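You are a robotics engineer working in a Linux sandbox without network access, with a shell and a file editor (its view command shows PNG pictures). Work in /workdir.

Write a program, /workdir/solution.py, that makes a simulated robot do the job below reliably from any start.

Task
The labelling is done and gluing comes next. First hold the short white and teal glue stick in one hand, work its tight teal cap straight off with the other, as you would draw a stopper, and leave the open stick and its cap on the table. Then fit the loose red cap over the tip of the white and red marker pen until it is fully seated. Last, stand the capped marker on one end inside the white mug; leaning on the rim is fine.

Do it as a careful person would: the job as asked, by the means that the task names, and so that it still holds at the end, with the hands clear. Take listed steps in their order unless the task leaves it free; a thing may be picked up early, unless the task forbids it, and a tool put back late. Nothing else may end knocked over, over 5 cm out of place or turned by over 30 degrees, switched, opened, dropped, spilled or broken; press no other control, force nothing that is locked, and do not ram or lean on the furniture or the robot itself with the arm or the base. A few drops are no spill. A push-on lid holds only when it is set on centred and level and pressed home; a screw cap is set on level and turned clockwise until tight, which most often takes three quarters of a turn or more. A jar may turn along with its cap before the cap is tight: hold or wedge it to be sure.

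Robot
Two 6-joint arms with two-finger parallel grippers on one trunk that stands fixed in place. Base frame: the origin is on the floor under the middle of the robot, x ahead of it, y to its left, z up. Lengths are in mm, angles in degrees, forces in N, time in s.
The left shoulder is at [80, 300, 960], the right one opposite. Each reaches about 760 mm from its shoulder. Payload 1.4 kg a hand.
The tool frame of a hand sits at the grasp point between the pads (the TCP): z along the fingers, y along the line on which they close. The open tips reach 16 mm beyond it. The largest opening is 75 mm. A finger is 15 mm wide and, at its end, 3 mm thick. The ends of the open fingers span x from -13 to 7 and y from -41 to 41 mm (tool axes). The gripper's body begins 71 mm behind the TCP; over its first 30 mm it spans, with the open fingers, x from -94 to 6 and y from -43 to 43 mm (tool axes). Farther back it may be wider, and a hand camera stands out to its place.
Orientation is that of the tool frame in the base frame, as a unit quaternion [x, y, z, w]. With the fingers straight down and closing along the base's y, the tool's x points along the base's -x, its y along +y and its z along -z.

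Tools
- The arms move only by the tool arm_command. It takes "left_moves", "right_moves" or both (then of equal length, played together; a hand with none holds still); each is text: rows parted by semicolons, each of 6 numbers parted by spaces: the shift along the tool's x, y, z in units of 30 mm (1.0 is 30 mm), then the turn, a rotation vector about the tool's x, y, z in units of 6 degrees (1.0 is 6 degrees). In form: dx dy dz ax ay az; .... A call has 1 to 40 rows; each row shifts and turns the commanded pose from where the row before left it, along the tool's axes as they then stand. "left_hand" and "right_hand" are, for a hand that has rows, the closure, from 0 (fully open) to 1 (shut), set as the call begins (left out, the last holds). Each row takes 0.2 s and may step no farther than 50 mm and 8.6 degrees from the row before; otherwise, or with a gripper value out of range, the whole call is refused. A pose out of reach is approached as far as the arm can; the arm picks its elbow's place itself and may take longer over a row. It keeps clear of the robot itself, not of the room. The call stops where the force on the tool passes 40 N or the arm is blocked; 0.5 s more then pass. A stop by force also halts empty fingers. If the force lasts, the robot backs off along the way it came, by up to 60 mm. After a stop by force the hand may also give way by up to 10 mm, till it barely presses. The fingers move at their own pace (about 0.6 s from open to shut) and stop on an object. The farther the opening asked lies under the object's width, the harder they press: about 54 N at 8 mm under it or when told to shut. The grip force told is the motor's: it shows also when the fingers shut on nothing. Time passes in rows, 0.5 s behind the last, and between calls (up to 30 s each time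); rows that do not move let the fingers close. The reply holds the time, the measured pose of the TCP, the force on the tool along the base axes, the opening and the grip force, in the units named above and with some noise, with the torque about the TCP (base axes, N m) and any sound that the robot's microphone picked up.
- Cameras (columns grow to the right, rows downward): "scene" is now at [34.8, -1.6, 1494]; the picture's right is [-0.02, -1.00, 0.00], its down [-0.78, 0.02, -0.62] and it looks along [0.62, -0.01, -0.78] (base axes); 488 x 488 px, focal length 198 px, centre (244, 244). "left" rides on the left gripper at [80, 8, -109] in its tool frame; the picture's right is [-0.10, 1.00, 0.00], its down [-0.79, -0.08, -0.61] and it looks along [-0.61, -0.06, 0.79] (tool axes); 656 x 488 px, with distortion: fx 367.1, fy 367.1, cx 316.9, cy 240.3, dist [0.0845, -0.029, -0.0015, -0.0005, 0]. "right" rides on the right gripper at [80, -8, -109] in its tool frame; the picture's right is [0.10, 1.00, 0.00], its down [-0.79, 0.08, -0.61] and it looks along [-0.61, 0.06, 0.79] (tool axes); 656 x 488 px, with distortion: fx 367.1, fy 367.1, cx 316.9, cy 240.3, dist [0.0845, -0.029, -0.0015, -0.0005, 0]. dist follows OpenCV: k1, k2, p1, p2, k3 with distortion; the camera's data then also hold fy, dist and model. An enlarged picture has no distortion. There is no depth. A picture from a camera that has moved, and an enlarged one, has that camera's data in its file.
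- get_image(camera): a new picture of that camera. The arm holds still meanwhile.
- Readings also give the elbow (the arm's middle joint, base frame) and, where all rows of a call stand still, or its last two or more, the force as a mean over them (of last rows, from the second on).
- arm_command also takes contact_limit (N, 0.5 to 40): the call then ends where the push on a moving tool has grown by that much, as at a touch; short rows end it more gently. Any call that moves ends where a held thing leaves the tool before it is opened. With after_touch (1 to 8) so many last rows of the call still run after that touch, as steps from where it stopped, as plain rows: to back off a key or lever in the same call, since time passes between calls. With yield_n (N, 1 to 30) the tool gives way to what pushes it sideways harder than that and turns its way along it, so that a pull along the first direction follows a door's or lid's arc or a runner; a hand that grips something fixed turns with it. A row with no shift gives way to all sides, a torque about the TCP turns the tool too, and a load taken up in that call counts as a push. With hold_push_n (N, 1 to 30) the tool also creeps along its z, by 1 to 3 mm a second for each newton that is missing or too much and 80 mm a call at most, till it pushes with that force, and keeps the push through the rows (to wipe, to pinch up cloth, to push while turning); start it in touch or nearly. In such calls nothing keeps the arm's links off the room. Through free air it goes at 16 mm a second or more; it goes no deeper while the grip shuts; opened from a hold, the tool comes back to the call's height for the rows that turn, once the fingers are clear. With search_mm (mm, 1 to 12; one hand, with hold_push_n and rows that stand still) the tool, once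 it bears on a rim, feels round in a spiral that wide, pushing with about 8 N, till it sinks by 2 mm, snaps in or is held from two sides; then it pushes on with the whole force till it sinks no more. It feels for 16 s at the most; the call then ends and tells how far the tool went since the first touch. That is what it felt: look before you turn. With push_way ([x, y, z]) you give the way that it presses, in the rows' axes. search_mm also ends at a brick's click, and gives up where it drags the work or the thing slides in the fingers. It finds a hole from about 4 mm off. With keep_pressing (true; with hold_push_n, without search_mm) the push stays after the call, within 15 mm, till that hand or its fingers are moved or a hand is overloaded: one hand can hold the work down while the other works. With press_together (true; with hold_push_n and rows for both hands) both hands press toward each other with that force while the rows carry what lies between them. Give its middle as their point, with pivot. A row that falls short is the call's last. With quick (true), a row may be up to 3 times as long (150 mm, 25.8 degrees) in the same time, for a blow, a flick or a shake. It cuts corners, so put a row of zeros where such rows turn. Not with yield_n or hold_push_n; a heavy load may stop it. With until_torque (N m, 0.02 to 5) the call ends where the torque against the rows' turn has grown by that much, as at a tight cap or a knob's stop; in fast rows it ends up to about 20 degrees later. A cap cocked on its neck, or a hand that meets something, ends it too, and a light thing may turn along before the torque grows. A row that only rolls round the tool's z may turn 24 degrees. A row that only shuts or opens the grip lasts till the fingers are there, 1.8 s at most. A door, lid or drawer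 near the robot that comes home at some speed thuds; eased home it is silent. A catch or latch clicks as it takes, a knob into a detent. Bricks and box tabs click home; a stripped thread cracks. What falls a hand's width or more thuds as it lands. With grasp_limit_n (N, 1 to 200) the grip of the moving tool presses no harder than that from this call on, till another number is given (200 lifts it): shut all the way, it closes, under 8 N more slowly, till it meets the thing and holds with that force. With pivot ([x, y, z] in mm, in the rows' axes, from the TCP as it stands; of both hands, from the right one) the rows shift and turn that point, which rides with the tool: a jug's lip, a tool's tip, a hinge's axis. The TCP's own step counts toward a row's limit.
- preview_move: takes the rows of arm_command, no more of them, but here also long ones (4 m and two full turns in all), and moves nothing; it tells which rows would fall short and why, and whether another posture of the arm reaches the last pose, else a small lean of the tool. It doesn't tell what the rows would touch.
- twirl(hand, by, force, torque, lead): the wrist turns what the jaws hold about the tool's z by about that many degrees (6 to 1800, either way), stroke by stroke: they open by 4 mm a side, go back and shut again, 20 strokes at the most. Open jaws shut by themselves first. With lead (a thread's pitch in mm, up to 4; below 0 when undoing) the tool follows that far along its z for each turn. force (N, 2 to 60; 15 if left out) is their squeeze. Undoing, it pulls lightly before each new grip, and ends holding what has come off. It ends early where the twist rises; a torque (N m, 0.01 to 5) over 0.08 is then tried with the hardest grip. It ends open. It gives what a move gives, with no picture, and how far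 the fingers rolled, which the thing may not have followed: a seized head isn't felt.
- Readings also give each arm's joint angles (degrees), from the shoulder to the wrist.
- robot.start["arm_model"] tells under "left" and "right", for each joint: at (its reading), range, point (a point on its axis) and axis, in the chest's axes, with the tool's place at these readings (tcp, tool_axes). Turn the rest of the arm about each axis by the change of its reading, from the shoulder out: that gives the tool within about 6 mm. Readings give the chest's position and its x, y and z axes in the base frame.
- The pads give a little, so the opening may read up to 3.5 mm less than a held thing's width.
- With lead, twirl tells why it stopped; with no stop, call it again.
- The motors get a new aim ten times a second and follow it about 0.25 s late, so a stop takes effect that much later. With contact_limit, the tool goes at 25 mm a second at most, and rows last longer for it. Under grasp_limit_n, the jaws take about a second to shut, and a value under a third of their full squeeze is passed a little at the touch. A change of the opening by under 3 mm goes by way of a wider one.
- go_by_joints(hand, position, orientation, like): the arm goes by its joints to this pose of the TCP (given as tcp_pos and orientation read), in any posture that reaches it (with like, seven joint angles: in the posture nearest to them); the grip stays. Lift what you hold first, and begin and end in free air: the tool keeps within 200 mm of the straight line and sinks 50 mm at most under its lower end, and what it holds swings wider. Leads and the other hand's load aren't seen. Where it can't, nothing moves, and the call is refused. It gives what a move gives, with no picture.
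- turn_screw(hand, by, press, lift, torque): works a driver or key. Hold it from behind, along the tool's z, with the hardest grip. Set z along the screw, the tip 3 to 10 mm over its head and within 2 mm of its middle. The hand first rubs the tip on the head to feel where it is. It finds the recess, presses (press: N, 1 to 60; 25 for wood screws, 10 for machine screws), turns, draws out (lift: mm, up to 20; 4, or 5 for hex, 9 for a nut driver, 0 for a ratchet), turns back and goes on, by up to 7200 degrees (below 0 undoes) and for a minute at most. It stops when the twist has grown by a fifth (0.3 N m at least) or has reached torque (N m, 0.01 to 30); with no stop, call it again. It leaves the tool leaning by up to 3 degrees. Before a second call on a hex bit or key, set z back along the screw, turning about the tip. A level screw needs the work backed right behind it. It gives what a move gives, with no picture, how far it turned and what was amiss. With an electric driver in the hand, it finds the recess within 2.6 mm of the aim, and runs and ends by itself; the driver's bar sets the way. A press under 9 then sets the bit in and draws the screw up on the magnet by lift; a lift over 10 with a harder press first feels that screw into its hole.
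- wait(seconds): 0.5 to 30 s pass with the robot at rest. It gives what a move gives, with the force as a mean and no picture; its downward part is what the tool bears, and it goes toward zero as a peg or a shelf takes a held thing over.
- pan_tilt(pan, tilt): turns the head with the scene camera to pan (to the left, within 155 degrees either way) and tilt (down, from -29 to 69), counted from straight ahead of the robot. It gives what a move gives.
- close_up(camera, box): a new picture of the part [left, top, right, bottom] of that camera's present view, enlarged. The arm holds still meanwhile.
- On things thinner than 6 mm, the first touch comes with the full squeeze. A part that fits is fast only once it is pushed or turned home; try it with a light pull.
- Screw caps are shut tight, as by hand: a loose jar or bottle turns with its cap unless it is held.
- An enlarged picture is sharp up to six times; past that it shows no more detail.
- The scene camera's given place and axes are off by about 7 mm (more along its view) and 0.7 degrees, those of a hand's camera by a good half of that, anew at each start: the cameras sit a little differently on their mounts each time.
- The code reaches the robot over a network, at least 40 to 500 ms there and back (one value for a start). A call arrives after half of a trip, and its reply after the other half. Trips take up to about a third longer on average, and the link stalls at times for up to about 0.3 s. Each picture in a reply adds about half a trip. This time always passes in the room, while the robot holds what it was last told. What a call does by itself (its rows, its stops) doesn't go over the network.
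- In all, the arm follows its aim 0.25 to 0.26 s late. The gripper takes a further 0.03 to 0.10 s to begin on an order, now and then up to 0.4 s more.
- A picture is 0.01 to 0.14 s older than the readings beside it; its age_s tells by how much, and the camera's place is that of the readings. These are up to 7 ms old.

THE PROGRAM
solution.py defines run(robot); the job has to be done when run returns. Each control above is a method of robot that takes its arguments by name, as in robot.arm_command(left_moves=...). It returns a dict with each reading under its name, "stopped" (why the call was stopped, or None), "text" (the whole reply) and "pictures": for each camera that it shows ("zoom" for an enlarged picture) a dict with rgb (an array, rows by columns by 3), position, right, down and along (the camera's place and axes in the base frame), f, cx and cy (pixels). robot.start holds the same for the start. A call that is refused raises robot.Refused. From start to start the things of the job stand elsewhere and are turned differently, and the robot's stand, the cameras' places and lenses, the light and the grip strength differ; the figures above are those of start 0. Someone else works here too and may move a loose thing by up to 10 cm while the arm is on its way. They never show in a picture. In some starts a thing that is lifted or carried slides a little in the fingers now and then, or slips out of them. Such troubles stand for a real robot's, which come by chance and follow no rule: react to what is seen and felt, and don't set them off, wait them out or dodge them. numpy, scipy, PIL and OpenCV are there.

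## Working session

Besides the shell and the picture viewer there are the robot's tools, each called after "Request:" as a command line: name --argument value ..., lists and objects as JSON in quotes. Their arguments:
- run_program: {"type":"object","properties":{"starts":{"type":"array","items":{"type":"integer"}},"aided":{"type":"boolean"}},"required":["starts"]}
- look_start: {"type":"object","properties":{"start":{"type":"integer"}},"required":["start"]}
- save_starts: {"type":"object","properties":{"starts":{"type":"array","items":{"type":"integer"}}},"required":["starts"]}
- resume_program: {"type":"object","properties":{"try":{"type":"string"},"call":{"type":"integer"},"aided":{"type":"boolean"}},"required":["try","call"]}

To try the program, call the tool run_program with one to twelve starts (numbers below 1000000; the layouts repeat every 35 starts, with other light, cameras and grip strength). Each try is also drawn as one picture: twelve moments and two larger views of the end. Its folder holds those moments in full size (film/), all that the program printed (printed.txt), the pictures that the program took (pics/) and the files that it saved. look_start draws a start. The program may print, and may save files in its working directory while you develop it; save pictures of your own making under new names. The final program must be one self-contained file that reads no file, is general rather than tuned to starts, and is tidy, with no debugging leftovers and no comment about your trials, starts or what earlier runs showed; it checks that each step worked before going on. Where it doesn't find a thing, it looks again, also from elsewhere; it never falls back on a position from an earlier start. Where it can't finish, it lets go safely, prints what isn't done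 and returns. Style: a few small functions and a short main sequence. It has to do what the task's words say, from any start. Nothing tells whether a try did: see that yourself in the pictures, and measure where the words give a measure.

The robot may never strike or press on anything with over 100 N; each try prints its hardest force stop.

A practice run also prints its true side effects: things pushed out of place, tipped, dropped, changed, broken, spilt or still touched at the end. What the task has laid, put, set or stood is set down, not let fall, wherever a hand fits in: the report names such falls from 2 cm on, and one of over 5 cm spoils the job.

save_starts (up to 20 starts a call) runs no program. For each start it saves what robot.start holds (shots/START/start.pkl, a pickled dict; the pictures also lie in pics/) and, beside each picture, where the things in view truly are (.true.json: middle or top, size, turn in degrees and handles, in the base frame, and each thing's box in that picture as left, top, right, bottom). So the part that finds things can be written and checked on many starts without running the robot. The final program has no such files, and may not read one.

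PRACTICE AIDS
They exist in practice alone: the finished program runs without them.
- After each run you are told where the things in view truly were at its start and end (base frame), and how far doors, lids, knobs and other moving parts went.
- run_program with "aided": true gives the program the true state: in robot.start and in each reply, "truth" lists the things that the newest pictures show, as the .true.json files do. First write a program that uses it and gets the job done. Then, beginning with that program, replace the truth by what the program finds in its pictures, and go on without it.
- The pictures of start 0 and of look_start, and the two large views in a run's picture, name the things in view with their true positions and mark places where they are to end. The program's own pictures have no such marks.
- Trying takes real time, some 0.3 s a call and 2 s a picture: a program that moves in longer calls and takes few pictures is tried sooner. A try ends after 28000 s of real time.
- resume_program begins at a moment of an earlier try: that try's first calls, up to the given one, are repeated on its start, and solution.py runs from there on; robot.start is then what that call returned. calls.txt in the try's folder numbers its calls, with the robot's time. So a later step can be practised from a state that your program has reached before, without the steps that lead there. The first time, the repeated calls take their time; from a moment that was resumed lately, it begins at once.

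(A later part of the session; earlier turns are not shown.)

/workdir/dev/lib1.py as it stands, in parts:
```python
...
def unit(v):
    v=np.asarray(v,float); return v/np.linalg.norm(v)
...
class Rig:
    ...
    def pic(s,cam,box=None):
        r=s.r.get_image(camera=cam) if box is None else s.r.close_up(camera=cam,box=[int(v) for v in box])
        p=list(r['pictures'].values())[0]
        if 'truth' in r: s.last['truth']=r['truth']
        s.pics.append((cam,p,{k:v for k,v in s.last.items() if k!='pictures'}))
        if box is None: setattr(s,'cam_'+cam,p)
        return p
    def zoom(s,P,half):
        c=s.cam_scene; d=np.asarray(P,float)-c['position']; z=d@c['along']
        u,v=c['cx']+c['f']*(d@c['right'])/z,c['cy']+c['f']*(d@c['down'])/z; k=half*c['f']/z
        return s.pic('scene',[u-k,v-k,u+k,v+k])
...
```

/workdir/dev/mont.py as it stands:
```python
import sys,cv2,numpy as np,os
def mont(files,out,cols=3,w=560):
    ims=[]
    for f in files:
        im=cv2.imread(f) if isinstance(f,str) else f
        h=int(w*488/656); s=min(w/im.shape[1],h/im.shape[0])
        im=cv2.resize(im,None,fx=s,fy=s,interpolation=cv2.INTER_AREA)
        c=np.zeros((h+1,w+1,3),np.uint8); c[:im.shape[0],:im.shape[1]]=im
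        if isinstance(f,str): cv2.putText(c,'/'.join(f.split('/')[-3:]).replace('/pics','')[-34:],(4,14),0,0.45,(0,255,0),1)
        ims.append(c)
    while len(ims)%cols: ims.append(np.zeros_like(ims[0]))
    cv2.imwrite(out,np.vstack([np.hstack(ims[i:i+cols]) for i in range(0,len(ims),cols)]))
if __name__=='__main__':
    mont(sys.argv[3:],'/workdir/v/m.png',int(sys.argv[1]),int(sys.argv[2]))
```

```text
truly, at the start (base frame, mm): glue stick middle [480.0, -191.0, 760.0], turned 0.0 degrees; marker pen middle [481.0, -47.0, 758.0], turned 0.0 degrees; mug middle [775.0, -47.0, 797.0], turned -72.0 degrees; scale tare button middle [619.0, 410.0, 769.0], slid to -0.0 (shut 0.0, open 2.0); rechargeable cell middle [629.0, 260.0, 760.0], turned -90.0 degrees
truly, at the end (base frame, mm): glue stick middle [480.0, -191.0, 760.0], turned 0.0 degrees; marker pen middle [481.0, -47.0, 758.0], turned 0.0 degrees; mug middle [775.0, -47.0, 797.0], turned -72.0 degrees; marker pen cap middle [560.0, -60.0, 771.0], turned -90.0 degrees; obstacle block middle [660.0, -252.0, 795.0], turned 0.0 degrees; rechargeable cell middle [663.0, 260.0, 760.0], turned 90.0 degrees; cell tray middle [680.0, 260.0, 755.0], turned -90.0 degrees; rechargeable cell middle [697.0, 260.0, 760.0], turned -90.0 degrees; blue usb stick middle [799.0, -236.0, 754.0], turned -174.0 degrees; rechargeable cell middle [731.0, 260.0, 760.0], turned 90.0 degrees; red usb stick middle [859.0, -231.0, 754.0], turned -174.0 degrees; robot charging connector middle [970.0, -160.0, 760.0], turned -90.0 degrees; cell tester middle [868.0, 245.0, 764.0], turned -84.0 degrees; scale middle [705.0, 465.0, 759.0], turned -90.0 degrees
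truly, parts that move: scale tare button slides from 0 (shut) to 2 (open) mm: -0 at the start, -0 to -0 on the way, -0 at the end; left robot wheel turns from 0 (shut) to 360 (open) degrees: -0 at the start, -0 to -0 on the way, -0 at the end; test button slides from 0 (shut) to 2 (open) mm: -0 at the start, -0 to -0 on the way, -0 at the end
park l t 3.0 at [331.2 421.  933.3] err [1.2 1.  3.3] [ 0.6 -0.3  0. ] F [-0.1, -0.7, 1.7] T [0.04, 0.05, 0.07] gap 74.9 0.0 
park r t 3.0 at [ 330.9 -422.9  932.6] err [ 0.9 -2.9  2.6] [-0.6 -0.3  0.3] F [-2.1, 0.1, 0.6] T [0.0, 0.07, 0.05] gap 74.9 0.2 
look l t 7.2 at [481.3  51.6 873.8] err [ 0.3 -1.4  5.8] [ 0.1 -0.6 -0. ] F [-5.6, 0.7, 2.0] T [0.14, 0.03, 0.05] gap 74.9 0.1 
look r t 7.2 at [ 481.6 -243.1  854.5] err [ 1.6 -2.1  4.5] [-0.3 -0.7  0.2] F [-1.1, 0.5, 2.8] T [-0.07, 0.04, 0.04] gap 74.9 0.0 
look l t 8.7 at [476.8   2.9 812.4] err [-4.2 -0.1  4.4] [-0.5  0.4 -0.4] F [-8.6, 4.0, 1.1] T [-0.05, 0.01, -0.02] gap 74.9 0.0 
look r t 8.7 at [ 481.3 -230.5  809.2] err [ 1.3 -4.5  4.2] [-0.5 -0.7  0.1] F [0.9, -0.5, 2.9] T [-0.04, 0.1, 0.04] gap 74.9 0.0 
look l t 10.3 at [478.  104.8 877.6] err [ -3.    1.8 -10.4] [0.5 1.2 0.3] F [0.0, -0.2, -4.1] T [0.06, -0.04, 0.11] gap 74.9 0.0 
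look r t 10.3 at [ 476.4 -228.5  882.3] err [-3.6 -2.5 -7.7] [-0.3  1.   0.2] F [0.7, -0.9, -3.0] T [-0.1, -0.11, 0.03] gap 74.9 0.0 
cap r t 13.7 at [559.8 -59.3 849.4] err [-0.2  0.7  3.4] [ 0.5 -0.3 -0.2] F [-11.1, -7.7, -1.3] T [0.08, -0.03, 0.03] gap 74.9 0.0 
[ 27.97  65.38  34.73  62.55  18.3   45.16 507.63]

start 31: the program ran to its end; ended at 14 s after 16 calls; force stops 0; side effects: none; picture: runs/008_start31/film.png
truly, at the start (base frame, mm): glue stick middle [430.0, 9.0, 760.0], turned 0.0 degrees; marker pen middle [431.0, 153.0, 758.0], turned 0.0 degrees; mug middle [776.0, 184.0, 797.0], turned 6.0 degrees; left robot wheel middle [571.0, -444.0, 779.0], turned to -0.0 degrees (shut 0.0, open 360.0); wheeled robot middle [590.0, -497.0, 814.0], turned -140.0 degrees; robot power switch middle [606.0, -507.0, 846.0], slid to 7.0 (shut 0.0, open 7.0); glue stick cap middle [430.0, -24.0, 760.0], turned 0.0 degrees; obstacle block middle [610.0, -52.0, 795.0], turned 0.0 degrees; marker pen cap middle [510.0, 140.0, 771.0], turned -90.0 degrees
truly, at the end (base frame, mm): glue stick middle [430.0, 8.0, 760.0], turned 0.0 degrees; marker pen middle [466.0, 109.0, 758.0], turned -30.0 degrees; mug middle [776.0, 184.0, 797.0], turned 6.0 degrees; marker pen cap middle [510.0, 140.0, 771.0], turned -90.0 degrees; glue stick cap middle [430.0, -25.0, 760.0], turned 0.0 degrees; obstacle block middle [610.0, -52.0, 795.0], turned 0.0 degrees; rechargeable cell middle [613.0, 460.0, 760.0], turned 90.0 degrees; cell tray middle [630.0, 460.0, 755.0], turned -90.0 degrees; rechargeable cell middle [647.0, 460.0, 760.0], turned -90.0 degrees; blue usb stick middle [749.0, -36.0, 754.0], turned -174.0 degrees; rechargeable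 cell middle [681.0, 460.0, 760.0], turned 90.0 degrees; cell tester middle [818.0, 445.0, 764.0], turned -84.0 degrees; scale middle [655.0, 665.0, 759.0], turned -90.0 degrees
truly, parts that move: left robot wheel turns from 0 (shut) to 360 (open) degrees: -0 at the start, -0 to -0 on the way, -0 at the end; robot power switch slides from 0 (shut) to 7 (open) mm: 7 at the start, 7 to 7 on the way, 7 at the end; scale tare button slides from 0 (shut) to 2 (open) mm: -0 at the start, -0 to -0 on the way, -0 at the end
park l t 3.6 at [327.2 419.2 932.3] err [-2.8 -0.8  2.3] [0.3 0.3 0.2] F [-4.5, -3.2, -2.1] T [0.05, 0.07, 0.09] gap 75.0 0.1 
park r t 3.6 at [ 333.  -419.8  926.4] err [ 3.   0.2 -3.6] [ 0.2  0.1 -0.1] F [3.9, 0.5, 1.3] T [-0.03, 0.0, -0.04] gap 75.0 0.1 
look l t 8.0 at [432.7 255.6 869.8] err [1.7 2.6 1.8] [ 0.3 -0.1 -0.1] F [3.9, 1.6, -0.1] T [0.09, 0.09, -0.08] gap 75.0 0.0 
look r t 8.0 at [430.7 -42.2 852.6] err [ 0.7 -1.2  2.6] [-0.1 -0.6  0. ] F [-1.2, -0.4, 0.8] T [-0.05, -0.04, 0.08] gap 75.0 0.0 
look l t 9.6 at [434.5 204.6 811.6] err [3.5 1.6 3.6] [ 0.3 -0.8 -0. ] F [-2.6, 2.4, 1.7] T [0.03, 0.01, -0.05] gap 75.0 0.0 
look r t 9.6 at [431.5 -26.8 810.8] err [ 1.5 -0.8  5.8] [ 0.2 -0.5  0.2] F [-1.3, -0.8, 1.2] T [0.01, 0.07, 0.03] gap 75.0 0.1 
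look l t 11.5 at [429.8 299.4 881.7] err [-1.2 -3.6 -6.3] [-0.8  1.   0.2] F [-1.1, -1.5, -3.0] T [-0.06, -0.1, 0.07] gap 75.0 0.2 
look r t 11.5 at [428.5 -28.5 881.8] err [-1.5 -2.5 -8.2] [-0.3  0.8  0.1] F [0.0, -0.3, -2.8] T [0.03, -0.06, 0.01] gap 75.0 0.2 
cap r t 13.7 at [474.5  65.9 868.1] err [0. 0. 0.] [0. 0. 0.] F [-3.0, -4.0, -0.2] T [0.07, 0.01, -0.06] gap 75.0 0.1 {'right hand out of reach, approached as far as the arm can': "row 8 (row 8: the arm can't take that pose from this posture; short by 11.0 mm and 5.0 degrees)"}
[ 46.9   77.62  13.75  78.27  22.88  64.8  597.4 ]
```

```bash
cd /workdir; ls runs/008_start0/pics/*.png; python3 - <<'EOF'
import sys,pickle,cv2; sys.path.insert(0,'dev')
from mont import mont
ims=[]
for s in (0,7,11,12,24,31):
    _,P=pickle.load(open(f'runs/008_start{s}/log.pkl','rb'))
    ims+=[P[i][1]['rgb'][...,::-1].copy() for i in (1,6,7,8)]
mont(ims,'v/m.png',4,400)
EOF
```

```text
runs/008_start0/pics/000_left.png
runs/008_start0/pics/000_right.png
runs/008_start0/pics/000_scene.png
runs/008_start0/pics/003_scene.png
runs/008_start0/pics/004_zoom.png
runs/008_start0/pics/005_zoom.png
runs/008_start0/pics/006_zoom.png
runs/008_start0/pics/008_left.png
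runs/008_start0/pics/009_right.png
runs/008_start0/pics/012_left.png
runs/008_start0/pics/013_right.png
runs/008_start0/pics/016_right.png
runs/008_start0/pics/017_left.png
```

View /workdir/v/m.png

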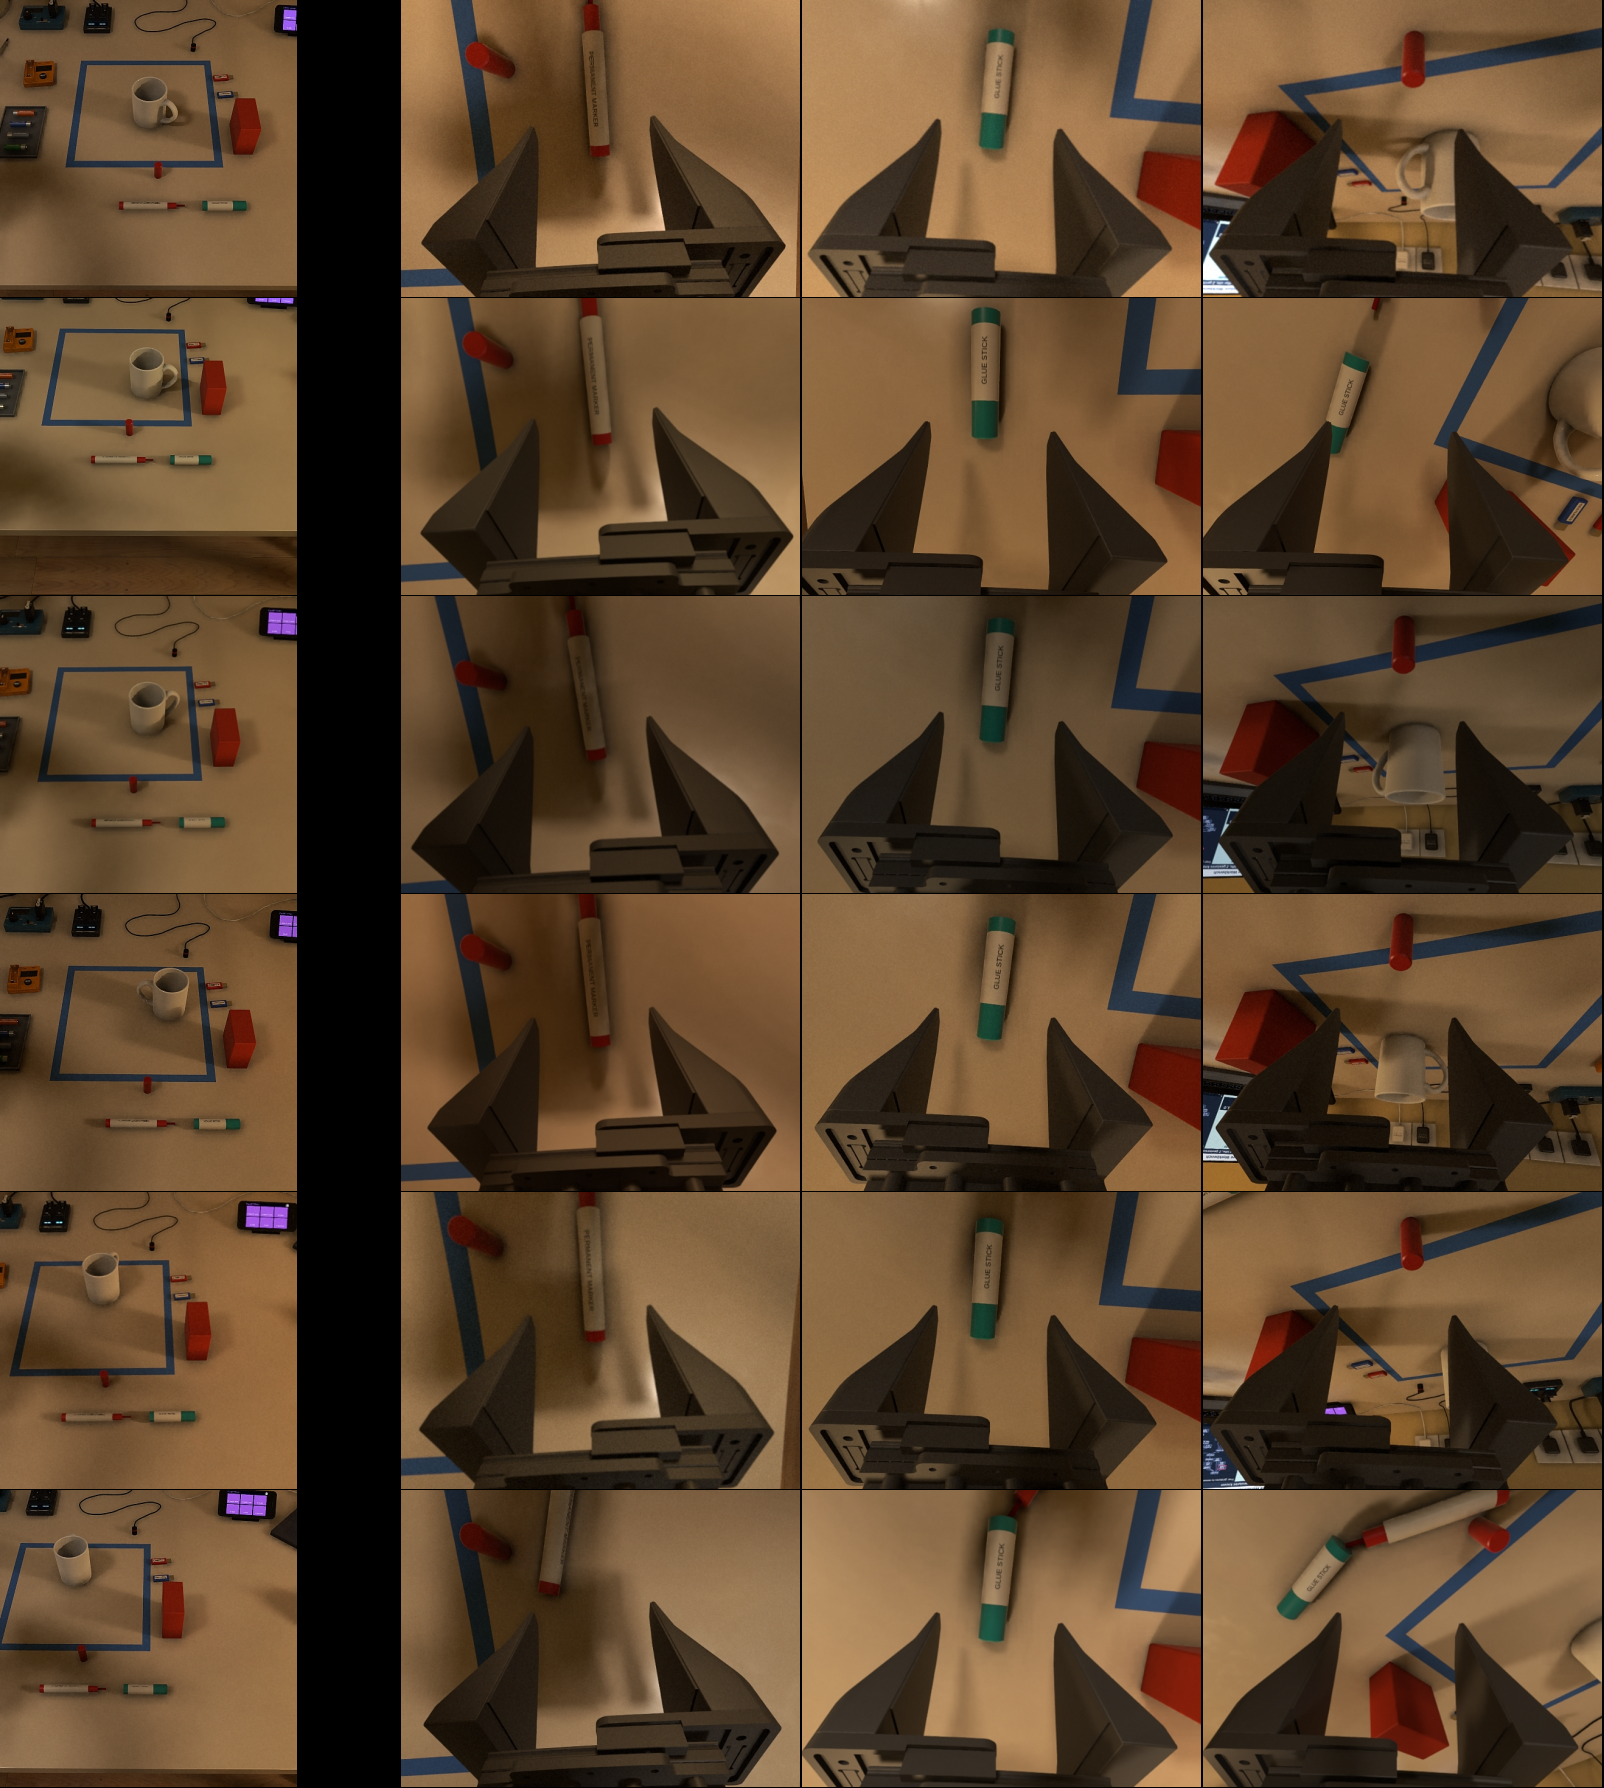

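```bash
cd /workdir; python3 - <<'EOF'
import sys,pickle,cv2,numpy as np; sys.path.insert(0,'dev')
from mont import mont
ims=[]
def feat(rgb):
    L=np.log(cv2.GaussianBlur(rgb.astype(np.float32),(0,0),0.8)+6)
    rg=L[...,0]-L[...,1]; bg=L[...,2]-L[...,1]
    a,b=np.median(rg),np.median(bg)
    rg-=a; bg-=b
    o=rgb[...,::-1].copy()
    o[rg>0.3]=(0,200,255); o[rg>0.45]=(0,100,255); o[rg>0.6]=(0,0,255);o[rg>0.9]=(150,0,255)
    o[(rg<-0.4)]=(255,0,0); o[(rg<-0.4)&(bg<0.3)]=(255,255,0); o[(rg<-0.6)&(bg<0.3)]=(0,255,0); o[(rg<-0.9)&(bg<0.3)]=(0,150,0)
    print(round(float(a),2),round(float(b),2),end=' | ')
    return o
for s in (0,11,12,24,31):
    _,P=pickle.load(open(f'runs/008_start{s}/log.pkl','rb'))
    ims+=[feat(P[i][1]['rgb']) for i in (1,4,7,8)]
mont(ims,'v/m.png',4,440)
EOF
```

```text
0.27 -0.39 | 0.3 -0.42 | 0.27 -0.39 | 0.28 -0.39 | 0.26 -0.43 | 0.27 -0.4 | 0.23 -0.36 | 0.23 -0.36 | 0.3 -0.44 | 0.34 -0.46 | 0.28 -0.43 | 0.29 -0.43 | 0.32 -0.46 | 0.25 -0.4 | 0.27 -0.43 | 0.27 -0.43 | 0.28 -0.39 | 0.24 -0.35 | 0.25 -0.36 | 0.25 -0.36 | 
```

View /workdir/v/m.png

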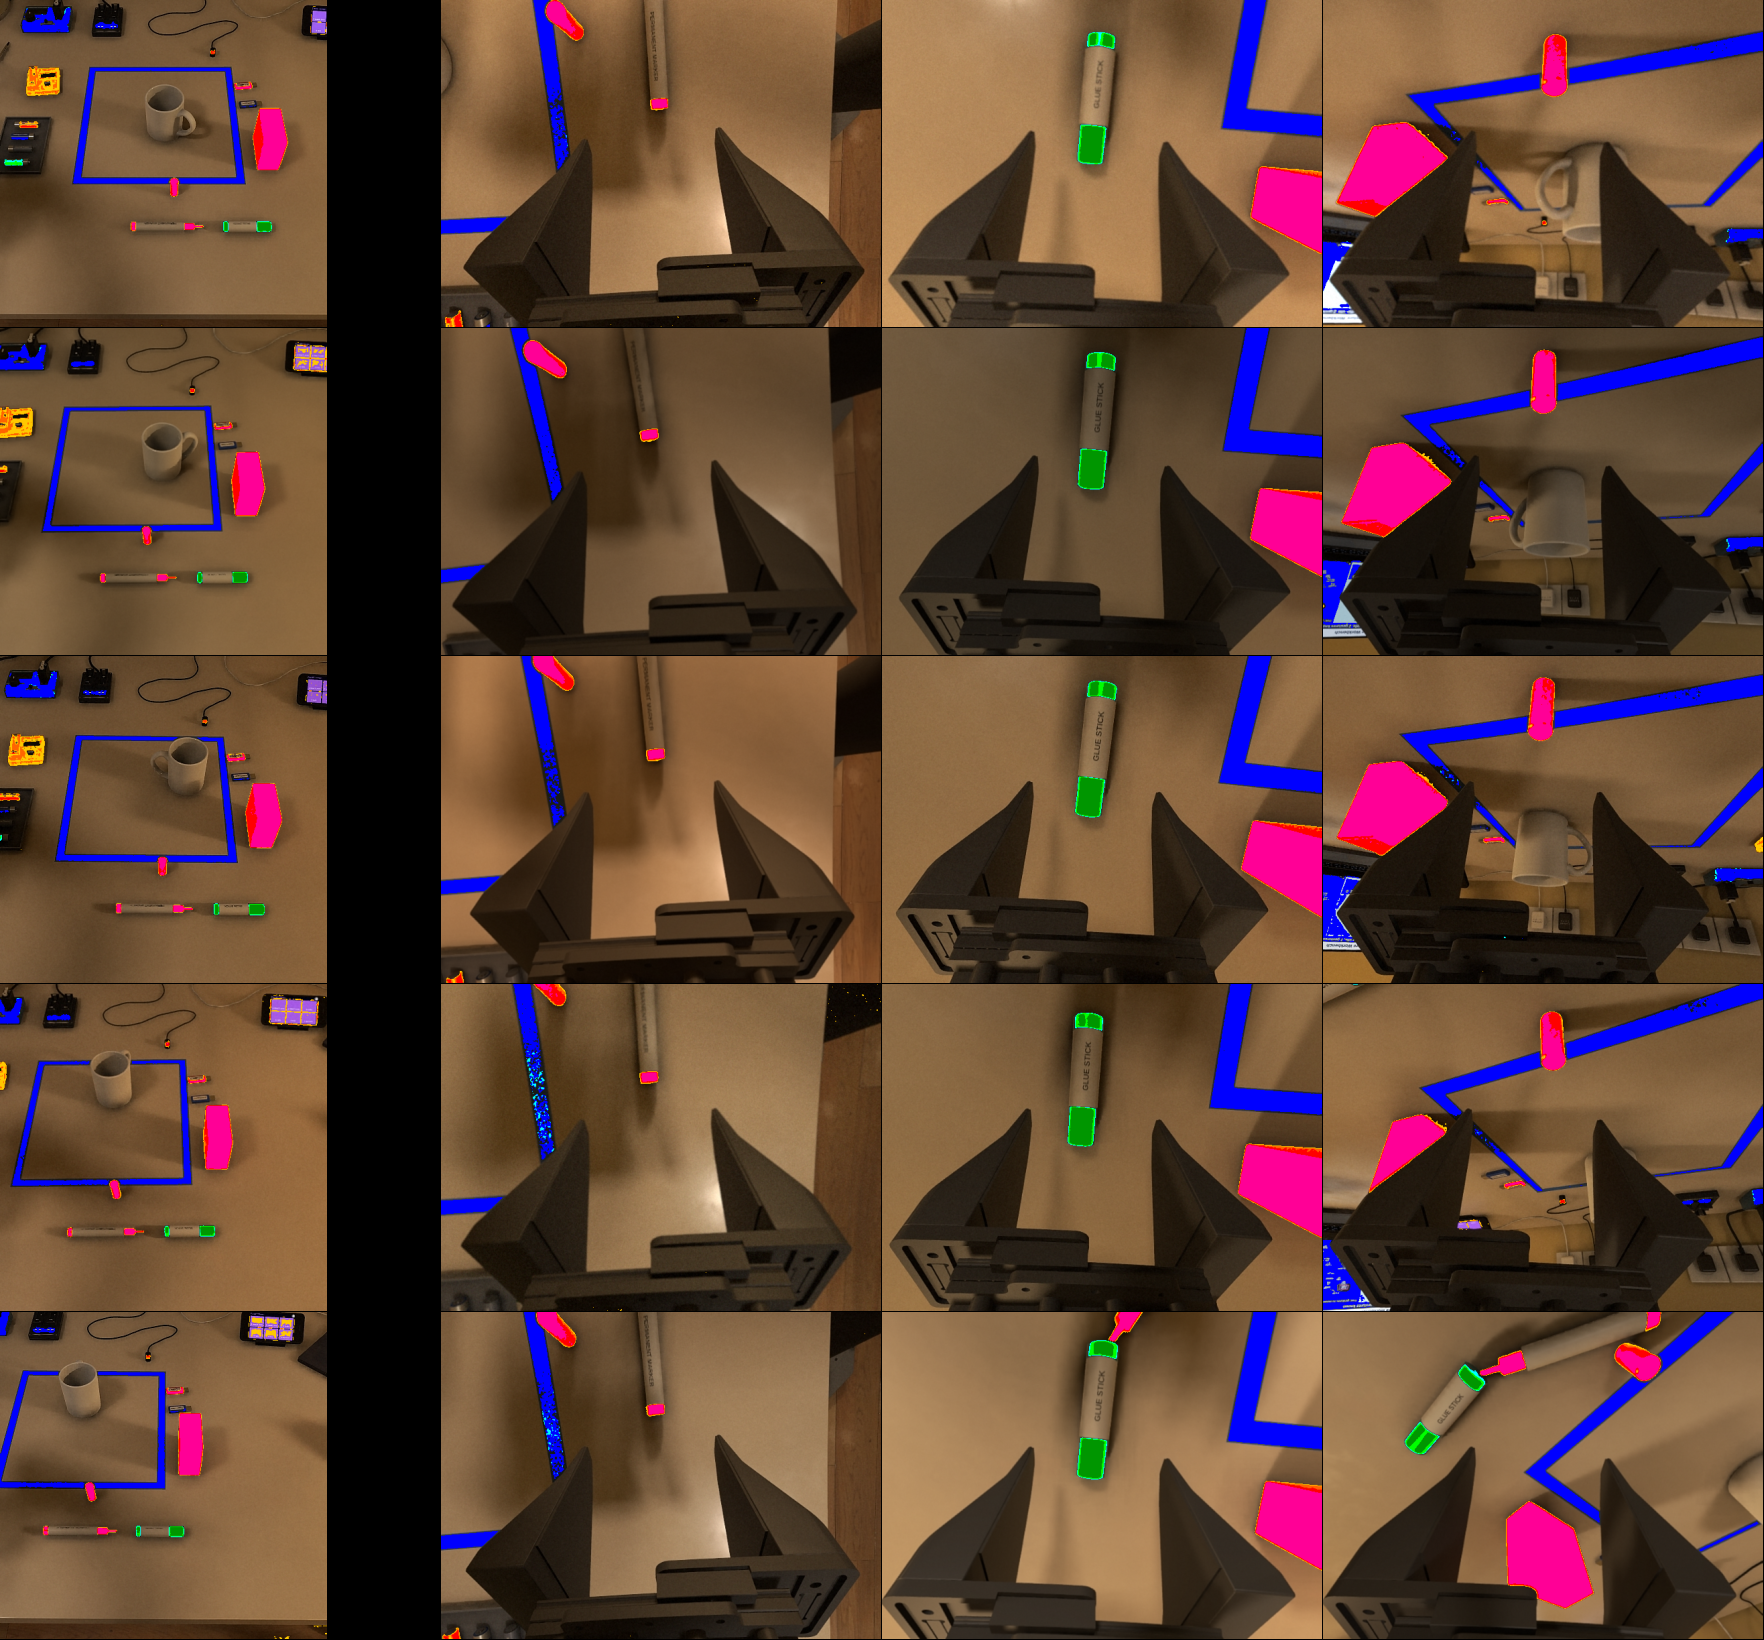

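```bash
cd /workdir; python3 - <<'EOF'
import sys,pickle,cv2,numpy as np; sys.path.insert(0,'dev')
from mont import mont
ims=[]
_,P=pickle.load(open(f'runs/008_start0/log.pkl','rb'))
for i,(a,b) in ((6,((215,210),(415,192))),(7,((223,196),(424,212)))):
    p=P[i][1]; K=np.array([[p['f'],0,p['cx']],[0,p['f'],p['cy']],[0,0,1]])
    im=cv2.undistort(p['rgb'],K,p['dist'])[...,::-1]
    for u,v in (a,b):
        ims.append(cv2.resize(im[v-15:v+75,u-50:u+50],None,fx=4,fy=4,interpolation=cv2.INTER_CUBIC))
cv2.imwrite('v/m.png',np.hstack(ims))
EOF
```

```text
(no output)
```

View /workdir/v/m.png

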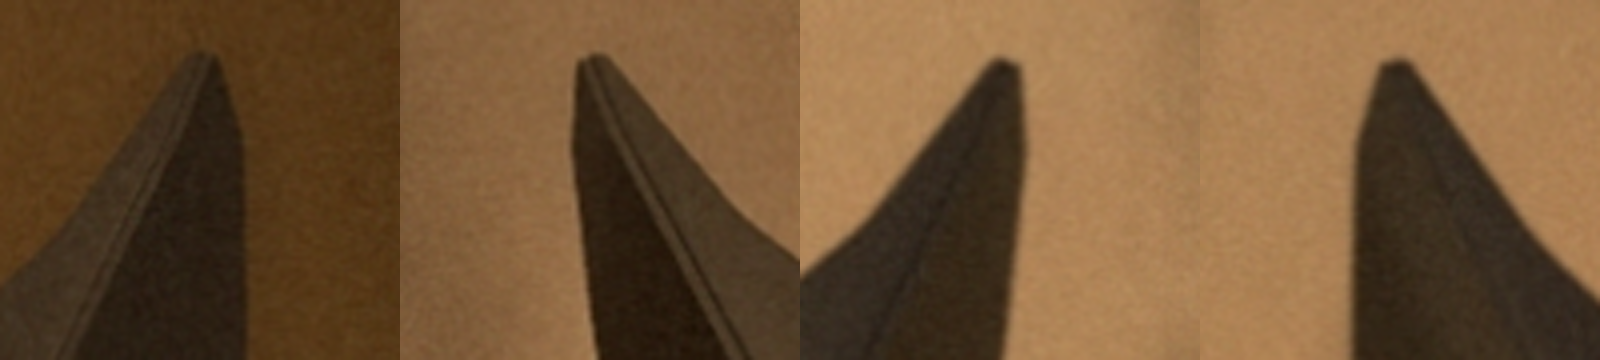

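```bash
cd /workdir; cat > dev/vis1.py <<'EOF'
from scipy.spatial import cKDTree
from scipy.ndimage import map_coordinates
class View:
    def __init__(s,pic,shift=0):
        s.f=pic['f']; s.c=np.array([pic['cx'],pic['cy']]); rgb=np.ascontiguousarray(pic['rgb'])
        if 'dist' in pic:
            K=np.array([[s.f,0,s.c[0]],[0,s.f,s.c[1]],[0,0,1]])
            m=cv2.initUndistortRectifyMap(K,np.array(pic['dist'],float),None,K,rgb.shape[1::-1],cv2.CV_32FC1)
            rgb=cv2.remap(rgb,*m,cv2.INTER_LINEAR,borderMode=cv2.BORDER_REPLICATE)
        s.rgb=cv2.GaussianBlur(rgb.astype(np.float32),(0,0),0.7)
        s.eye=np.array(pic['position'],float)+shift
        s.axes=np.column_stack([pic['right'],pic['down'],pic['along']])
    def project(s,P):
        q=(P-s.eye)@s.axes; return s.c+s.f*q[...,:2]/q[...,2:]
    def ray(s,uv):
        q=(uv-s.c)/s.f; return q@s.axes[:,:2].T+s.axes[:,2]
    def at_height(s,uv,z):
        r=s.ray(uv); return s.eye+r*(z-s.eye[2])/r[...,2:]
    def mask(s,colour):
        L=np.log(s.rgb+6); rg=L[...,0]-L[...,1]; bg=L[...,2]-L[...,1]
        rg=rg-np.clip(np.median(rg),.1,.45); bg=bg-np.clip(np.median(bg),-.6,-.2)
        return rg>0.45 if colour=='red' else (rg<-0.52)&(bg<0.3)
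    def blobs(s,colour):
        m=s.mask(colour).astype(np.uint8); out=[]
        for c in cv2.findContours(m,cv2.RETR_EXTERNAL,cv2.CHAIN_APPROX_NONE)[0]:
            M=cv2.moments(c)
            if M['m00']<15: continue
            p=c[:,0].astype(float); t=np.roll(p,-2,0)-np.roll(p,2,0)
            n=np.c_[-t[:,1],t[:,0]]; n/=np.linalg.norm(n,axis=1)[:,None]+1e-9
            k=np.arange(-3,3.1,.5); q=(p[:,None]+k[:,None]*n[:,None]).astype(np.float32)
            prof=cv2.remap(s.rgb,q[...,0],q[...,1],cv2.INTER_LINEAR,borderMode=cv2.BORDER_REPLICATE)
            d=np.diff(prof,axis=1); d=np.abs(d[...,0]-1.35*d[...,1])**2*4+(d**2).sum(2)
            d=d**1.5+1e-9
            p=p+n*((d@(k[1:]-.25))/d.sum(1))[:,None]
            out.append(dict(mid=np.array([M['m10'],M['m01']])/M['m00'],area=M['m00'],p=p,n=n))
        return out
# parts: from, to, radius, coloured
MARKER=('red',[(0,9.5,8.3,1),(9.5,98,8.5,0),(98,116,6.5,1),(116,134,2,1)])
CAP=('red',[(0,42,8.5,1)])
GLUE=('teal',[(0,10,10.5,1),(10,60,10.5,0),(60,88,10.5,1)])
def outline(parts,o,u,eye,step=0.8):
    """visible edges of coloured parts: points and outward directions"""
    e=eye-o; a=unit(e-u*(e@u)); b=np.cross(u,a); P=[];N=[];T=[]
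    for i,(s0,s1,r,col) in enumerate(parts):
        if not col: continue
        w=np.arccos(min(r/(e@a),1))
        ss=np.arange(s0+step/2,s1,step)[:,None]
        for sg in(1,-1):
            n=a*np.cos(w)+sg*b*np.sin(w); P.append(o+ss*u+r*n); N.append(n+0*ss); T.append(u+0*ss)
        for s,sg in((s0,-1),(s1,1)):
            nb=parts[i+sg] if 0<=i+sg<len(parts) else (0,0,0,0)
            if nb[3] and nb[2]>r: continue
            facing=sg*(e@u-s)>0; rr=max(r,nb[2]) if facing else r
            back=(facing and nb[2]<r-1) or (not facing and nb[2]>r+9)
            t=(np.arange(w,2*np.pi-w,step/rr) if back else np.arange(-w,w,step/rr))[:,None]
            k=(np.abs(np.sin(t[:,0]))*rr<=r)&(np.abs(np.sin(t[:,0]))*rr>=nb[2]*nb[3]); t=t[k]
            P.append(o+s*u+rr*(a*np.cos(t)+b*np.sin(t))); N.append(sg*u+0*t); T.append(b*np.cos(t)-a*np.sin(t))
    return np.vstack(P),np.vstack(N),np.vstack(T)
def outline2d(v,parts,o,u):
    P,N,T=outline(parts,o,u,v.eye); p=v.project(P); t=v.project(P+T*.1)-p
    n=np.c_[-t[:,1],t[:,0]]; n/=np.linalg.norm(n,axis=1)[:,None]+1e-12
    n*=np.sign(((v.project(P+N*.1)-p)*n).sum(1))[:,None]
    return P,p,n
def fit(v,parts,o,u,blobs,sp=(30,30,30),sr=(20,20,20),start=8,pivot=None):
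    dp=np.vstack([b['p'] for b in blobs]); dn=np.vstack([b['n'] for b in blobs])
    H,W=v.rgb.shape[:2]; k=(dp>6).all(1)&(dp<[W-7,H-7]).all(1); dp,dn=dp[k],dn[k]
    mid=parts[-1][1]/2 if pivot is None else pivot
    c=o+u*mid; c0,u0=c.copy(),u.copy(); prior=np.diag(np.r_[1/np.array(sp,float),1/np.radians(sr)]**2)
    for scale in np.r_[np.geomspace(start,0.7,10),0.7,0.7]:
        P,p,n=outline2d(v,parts,c-u*mid,u)
        w=2+scale
        dist,j=cKDTree(np.c_[p,w*n]).query(np.c_[dp,w*dn])
        r=((dp-p[j])*n[j]).sum(1)
        q=(P[j]-v.eye)@v.axes
        G=(np.c_[n[j],-(n[j]*q[:,:2]).sum(1)/q[:,2]]*v.f/q[:,2:])@v.axes.T
        J=np.c_[G,np.cross(P[j]-c,G)]
        wt=(dist<3*w)/(1+(r/scale)**2)**2/scale**2*.5
        A=J.T@(J*wt[:,None])+prior
        d=np.linalg.solve(A,J.T@(wt*r)+prior@np.r_[c0-c,np.cross(u,u0)])
        c=c+d[:3]; u=Rot.from_rotvec(d[3:]).apply(u)
    good=(np.abs(r)<1.5)&(dist<3*w)
    inside=(p>6).all(1)&(p<[W-7,H-7]).all(1)
    cover=(cKDTree(dp).query(p[inside])[0]<2).mean() if inside.any() else 0
    return dict(o=c-u*mid,u=u,explained=good.mean(),cover=cover,rms=np.sqrt((r[good]**2).mean()),cost=np.minimum(r**2,1).mean(),sd=np.sqrt(np.diag(np.linalg.inv(A))))
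def snap(v,model,o,u,reach=40,**kw):
    col,parts=model; B=v.blobs(col); best=None
    cs=np.array([o+u*(a+b)/2 for a,b,r,k in parts if k]); depth=(cs-v.eye)@v.axes[:,2]; uv=v.project(cs)
    for c,z in zip(uv,depth):
        for b in B:
            d=(b['mid']-c)*z/v.f
            if np.linalg.norm(d)>reach: continue
            o1=o+v.axes[:,:2]@d
            tree=cKDTree(outline2d(v,parts,o1,u)[1])
            near=[x for x in B if tree.query(x['p'])[0].min()<8*v.f/z]
            if not near: continue
            f=fit(v,parts,o1,u,near,start=8*v.f/z,**kw)
            if best is None or f['cover']>best['cover']: best=f
    return best
def draw(v,items):
    im=np.clip(v.rgb[...,::-1]*1.4,0,255).astype(np.uint8).copy()
    for parts,o,u in items:
        for x,y in outline2d(v,parts,o,u)[1][::2]:
            if 0<=x<im.shape[1]-1 and 0<=y<im.shape[0]-1: im[int(round(y)),int(round(x))]=(0,255,255)
    return im
def edge_strength(v,P,T,chan,sigma):
    g=cv2.GaussianBlur(np.log(chan+10),(0,0),sigma); gy,gx=np.gradient(g)
    p=v.project(P); t=v.project(P+T*.1)-p; t/=np.linalg.norm(t,axis=-1,keepdims=True)
    p=p.astype(np.float32)
    G=cv2.remap(np.dstack([gx,gy]),p[...,0],p[...,1],cv2.INTER_LINEAR)
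    return G[...,0]*t[...,1]-G[...,1]*t[...,0]
def finger_pts(C,gap=75):
    P=[];T=[]
    for sg in(1,-1):
        c=(C+[0,gap/2,0])*[1,sg,1]
        for a,b,n in zip(c[:-1],c[1:],(12,4,6,8)):
            P.append(a+(b-a)*((np.arange(n)+.5)/n)[:,None]); T.append(np.tile(sg*unit(b-a),(n,1)))
    return np.vstack(P),np.vstack(T)
def cal(v,p,R,C,gap=75):
    P,T=finger_pts(C,gap); best=np.zeros(3)
    for step,n,sig in((1.25,12,1.8),(.25,6,1)):
        S=best+step*np.mgrid[-n:n+1,-n:n+1,-n:n+1].reshape(3,-1).T
        e=edge_strength(v,p+(P-S[:,None])@R.T,T@R.T,v.rgb[...,0],sig)
        sc=(-e/np.sqrt(np.abs(e)+.005)).mean(1); best=S[sc.argmax()]
    return best,sc.max()
EOF
cat > /tmp/a.py <<'EOF'
import sys; sys.path.insert(0,'/workdir/dev')
exec(open('/workdir/dev/lib1.py').read()); exec(open('/workdir/dev/vis1.py').read())
from scipy.optimize import minimize
D=[]
for s in (0, 2, 3, 7, 9, 11, 12, 13, 16, 24, 29, 31):
    _,P=pickle.load(open(f'runs/008_start{s}/log.pkl','rb'))
    for i in(4,5,6,7):
        h,p,L=P[i]; v=View(p); D.append((s,h,v,np.array(L[h+'_tcp_pos']),Rot.from_quat(L[h+'_orientation']).as_matrix()))
s,h,v,p,R=D[3]
def back(uv,y):
    r=R.T@v.ray(np.array(uv,float)); e=R.T@(v.eye-p); return e+r*(y-e[1])/r[1]
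from scipy.optimize import least_squares
A=np.array([(868,220),(995,58),(1020,66),(1027,150),(1003,355)]);B=np.array([(1535,238),(1410,58),(1382,62),(1357,145),(1352,355)])
A=(A-[800,0])/4+[173,181];B=(B-[1200,0])/4+[374,197]
C=[]
for a,b in zip(A,B):
    f=least_squares(lambda x:np.r_[v.project(p+R@(x*[1,-1,1]))-a,v.project(p+R@x)-b],[0,38,0.]); C.append(f.x-[0,37.5,0]); print(f.x,f.fun)
C=np.array(C)
for it in range(3):
    t=time.time(); S=[cal(v,p,R,C) for s,h,v,p,R in D]; print(time.time()-t)
    m=np.mean([a for a,b in S],0); print('mean',m,np.std([a for a,b in S],0))
    if it==2: break
    G=[]
    for (s,h,v,p,R),(sh,_) in zip(D,S):
        g=cv2.GaussianBlur(np.log(v.rgb[...,0]+10),(0,0),1.2); gy,gx=np.gradient(g); G.append(np.dstack([gx,gy]))
    def mk(x):
        c=x.reshape(5,3).copy(); return c
    C=C-m*[1,0,1]
for (s,h,v,p,R),(sh,sc) in zip(D,S): print(s,h,sh,round(float(sc),3),end=' | ' if h=='left' else '\n')
print(C)
EOF
python3 /tmp/a.py
```

```text
[ 13.28  38.97 -25.57] [ 0.   -0.03 -0.    0.03]
[14.39 34.34 -4.16] [ 0.05 -0.56 -0.05  0.58]
[12.87 32.67 -2.68] [ 0.04 -0.48 -0.04  0.5 ]
[ 5.2  32.18 -4.17] [-0.    0.03  0.   -0.03]
[ -7.61  32.46 -16.87] [-0.09  1.24  0.09 -1.28]
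6.111449480056763
mean [-1.31  0.22 -0.39] [2.36 1.9  3.4 ]
5.519703388214111
mean [ 0.01  0.22 -0.01] [2.33 1.9  3.4 ]
5.706428527832031
mean [-0.01  0.22 -0.01] [2.34 1.9  3.38]
0 left [-1.25  0.   -0.75] 0.349 | 0 right [ 1.25 -0.25  0.5 ] 0.465
0 left [-1.75  0.25 -0.25] 0.363 | 0 right [1.25 0.25 0.75] 0.47
2 left [-1.75  0.   -4.5 ] 0.386 | 2 right [ 0.    2.75 -1.5 ] 0.524
2 left [-2.   -0.25 -4.  ] 0.358 | 2 right [ 0.25  2.75 -1.25] 0.533
3 left [0.25 0.75 2.  ] 0.362 | 3 right [ 3.5  -1.    0.25] 0.492
3 left [-0.5   0.75  2.5 ] 0.425 | 3 right [ 3.25 -0.75  0.25] 0.49
7 left [-4.25 -1.5  -0.75] 0.344 | 7 right [-0.25  3.75  4.5 ] 0.515
7 left [-4.75 -2.   -0.75] 0.349 | 7 right [0.5  4.   4.75] 0.518
9 left [-3.   -1.25  4.25] 0.363 | 9 right [-5.25  1.    8.25] 0.47
9 left [-3.  -1.   4.5] 0.413 | 9 right [-5.25  1.    8.25] 0.473
11 left [0.   2.5  2.75] 0.342 | 11 right [-0.5  -1.25 -2.  ] 0.498
11 left [-0.25  2.75  2.5 ] 0.362 | 11 right [-0.25 -1.5  -2.25] 0.506
12 left [-0.25 -0.75 -3.  ] 0.348 | 12 right [ 0.25  0.75 -7.25] 0.517
12 left [-0.75 -0.75 -2.5 ] 0.35 | 12 right [ 0.75  0.75 -6.75] 0.529
13 left [ 2.75  0.5  -3.  ] 0.375 | 13 right [ 1.   1.5 -3. ] 0.488
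13 left [ 2.   0.5 -2.5] 0.386 | 13 right [ 0.75  1.75 -2.5 ] 0.486
16 left [ 0.25 -1.    2.75] 0.352 | 16 right [ 4.5  -1.75  2.25] 0.499
16 left [ 0.25 -0.75  3.5 ] 0.341 | 16 right [ 4.5 -1.5  2.5] 0.499
24 left [-1.5   2.   -1.25] 0.369 | 24 right [ 0.75  3.   -5.25] 0.497
24 left [-1.5   2.25 -1.5 ] 0.358 | 24 right [ 1.25  2.   -4.  ] 0.512
29 left [ 2.75 -6.    0.75] 0.332 | 29 right [3.   1.25 0.5 ] 0.493
29 left [ 2.25 -4.75  1.25] 0.341 | 29 right [ 3.    1.25 -0.25] 0.495
31 left [-2.75 -0.5  -3.  ] 0.369 | 31 right [ 1.5 -0.5  3. ] 0.492
31 left [-2.75 -0.25 -2.  ] 0.384 | 31 right [ 1.25 -0.25  3.  ] 0.494
[[ 14.57   1.47 -25.17]
 [ 15.69  -3.16  -3.76]
 [ 14.16  -4.83  -2.28]
 [  6.5   -5.32  -3.78]
 [ -6.31  -5.04 -16.48]]
```

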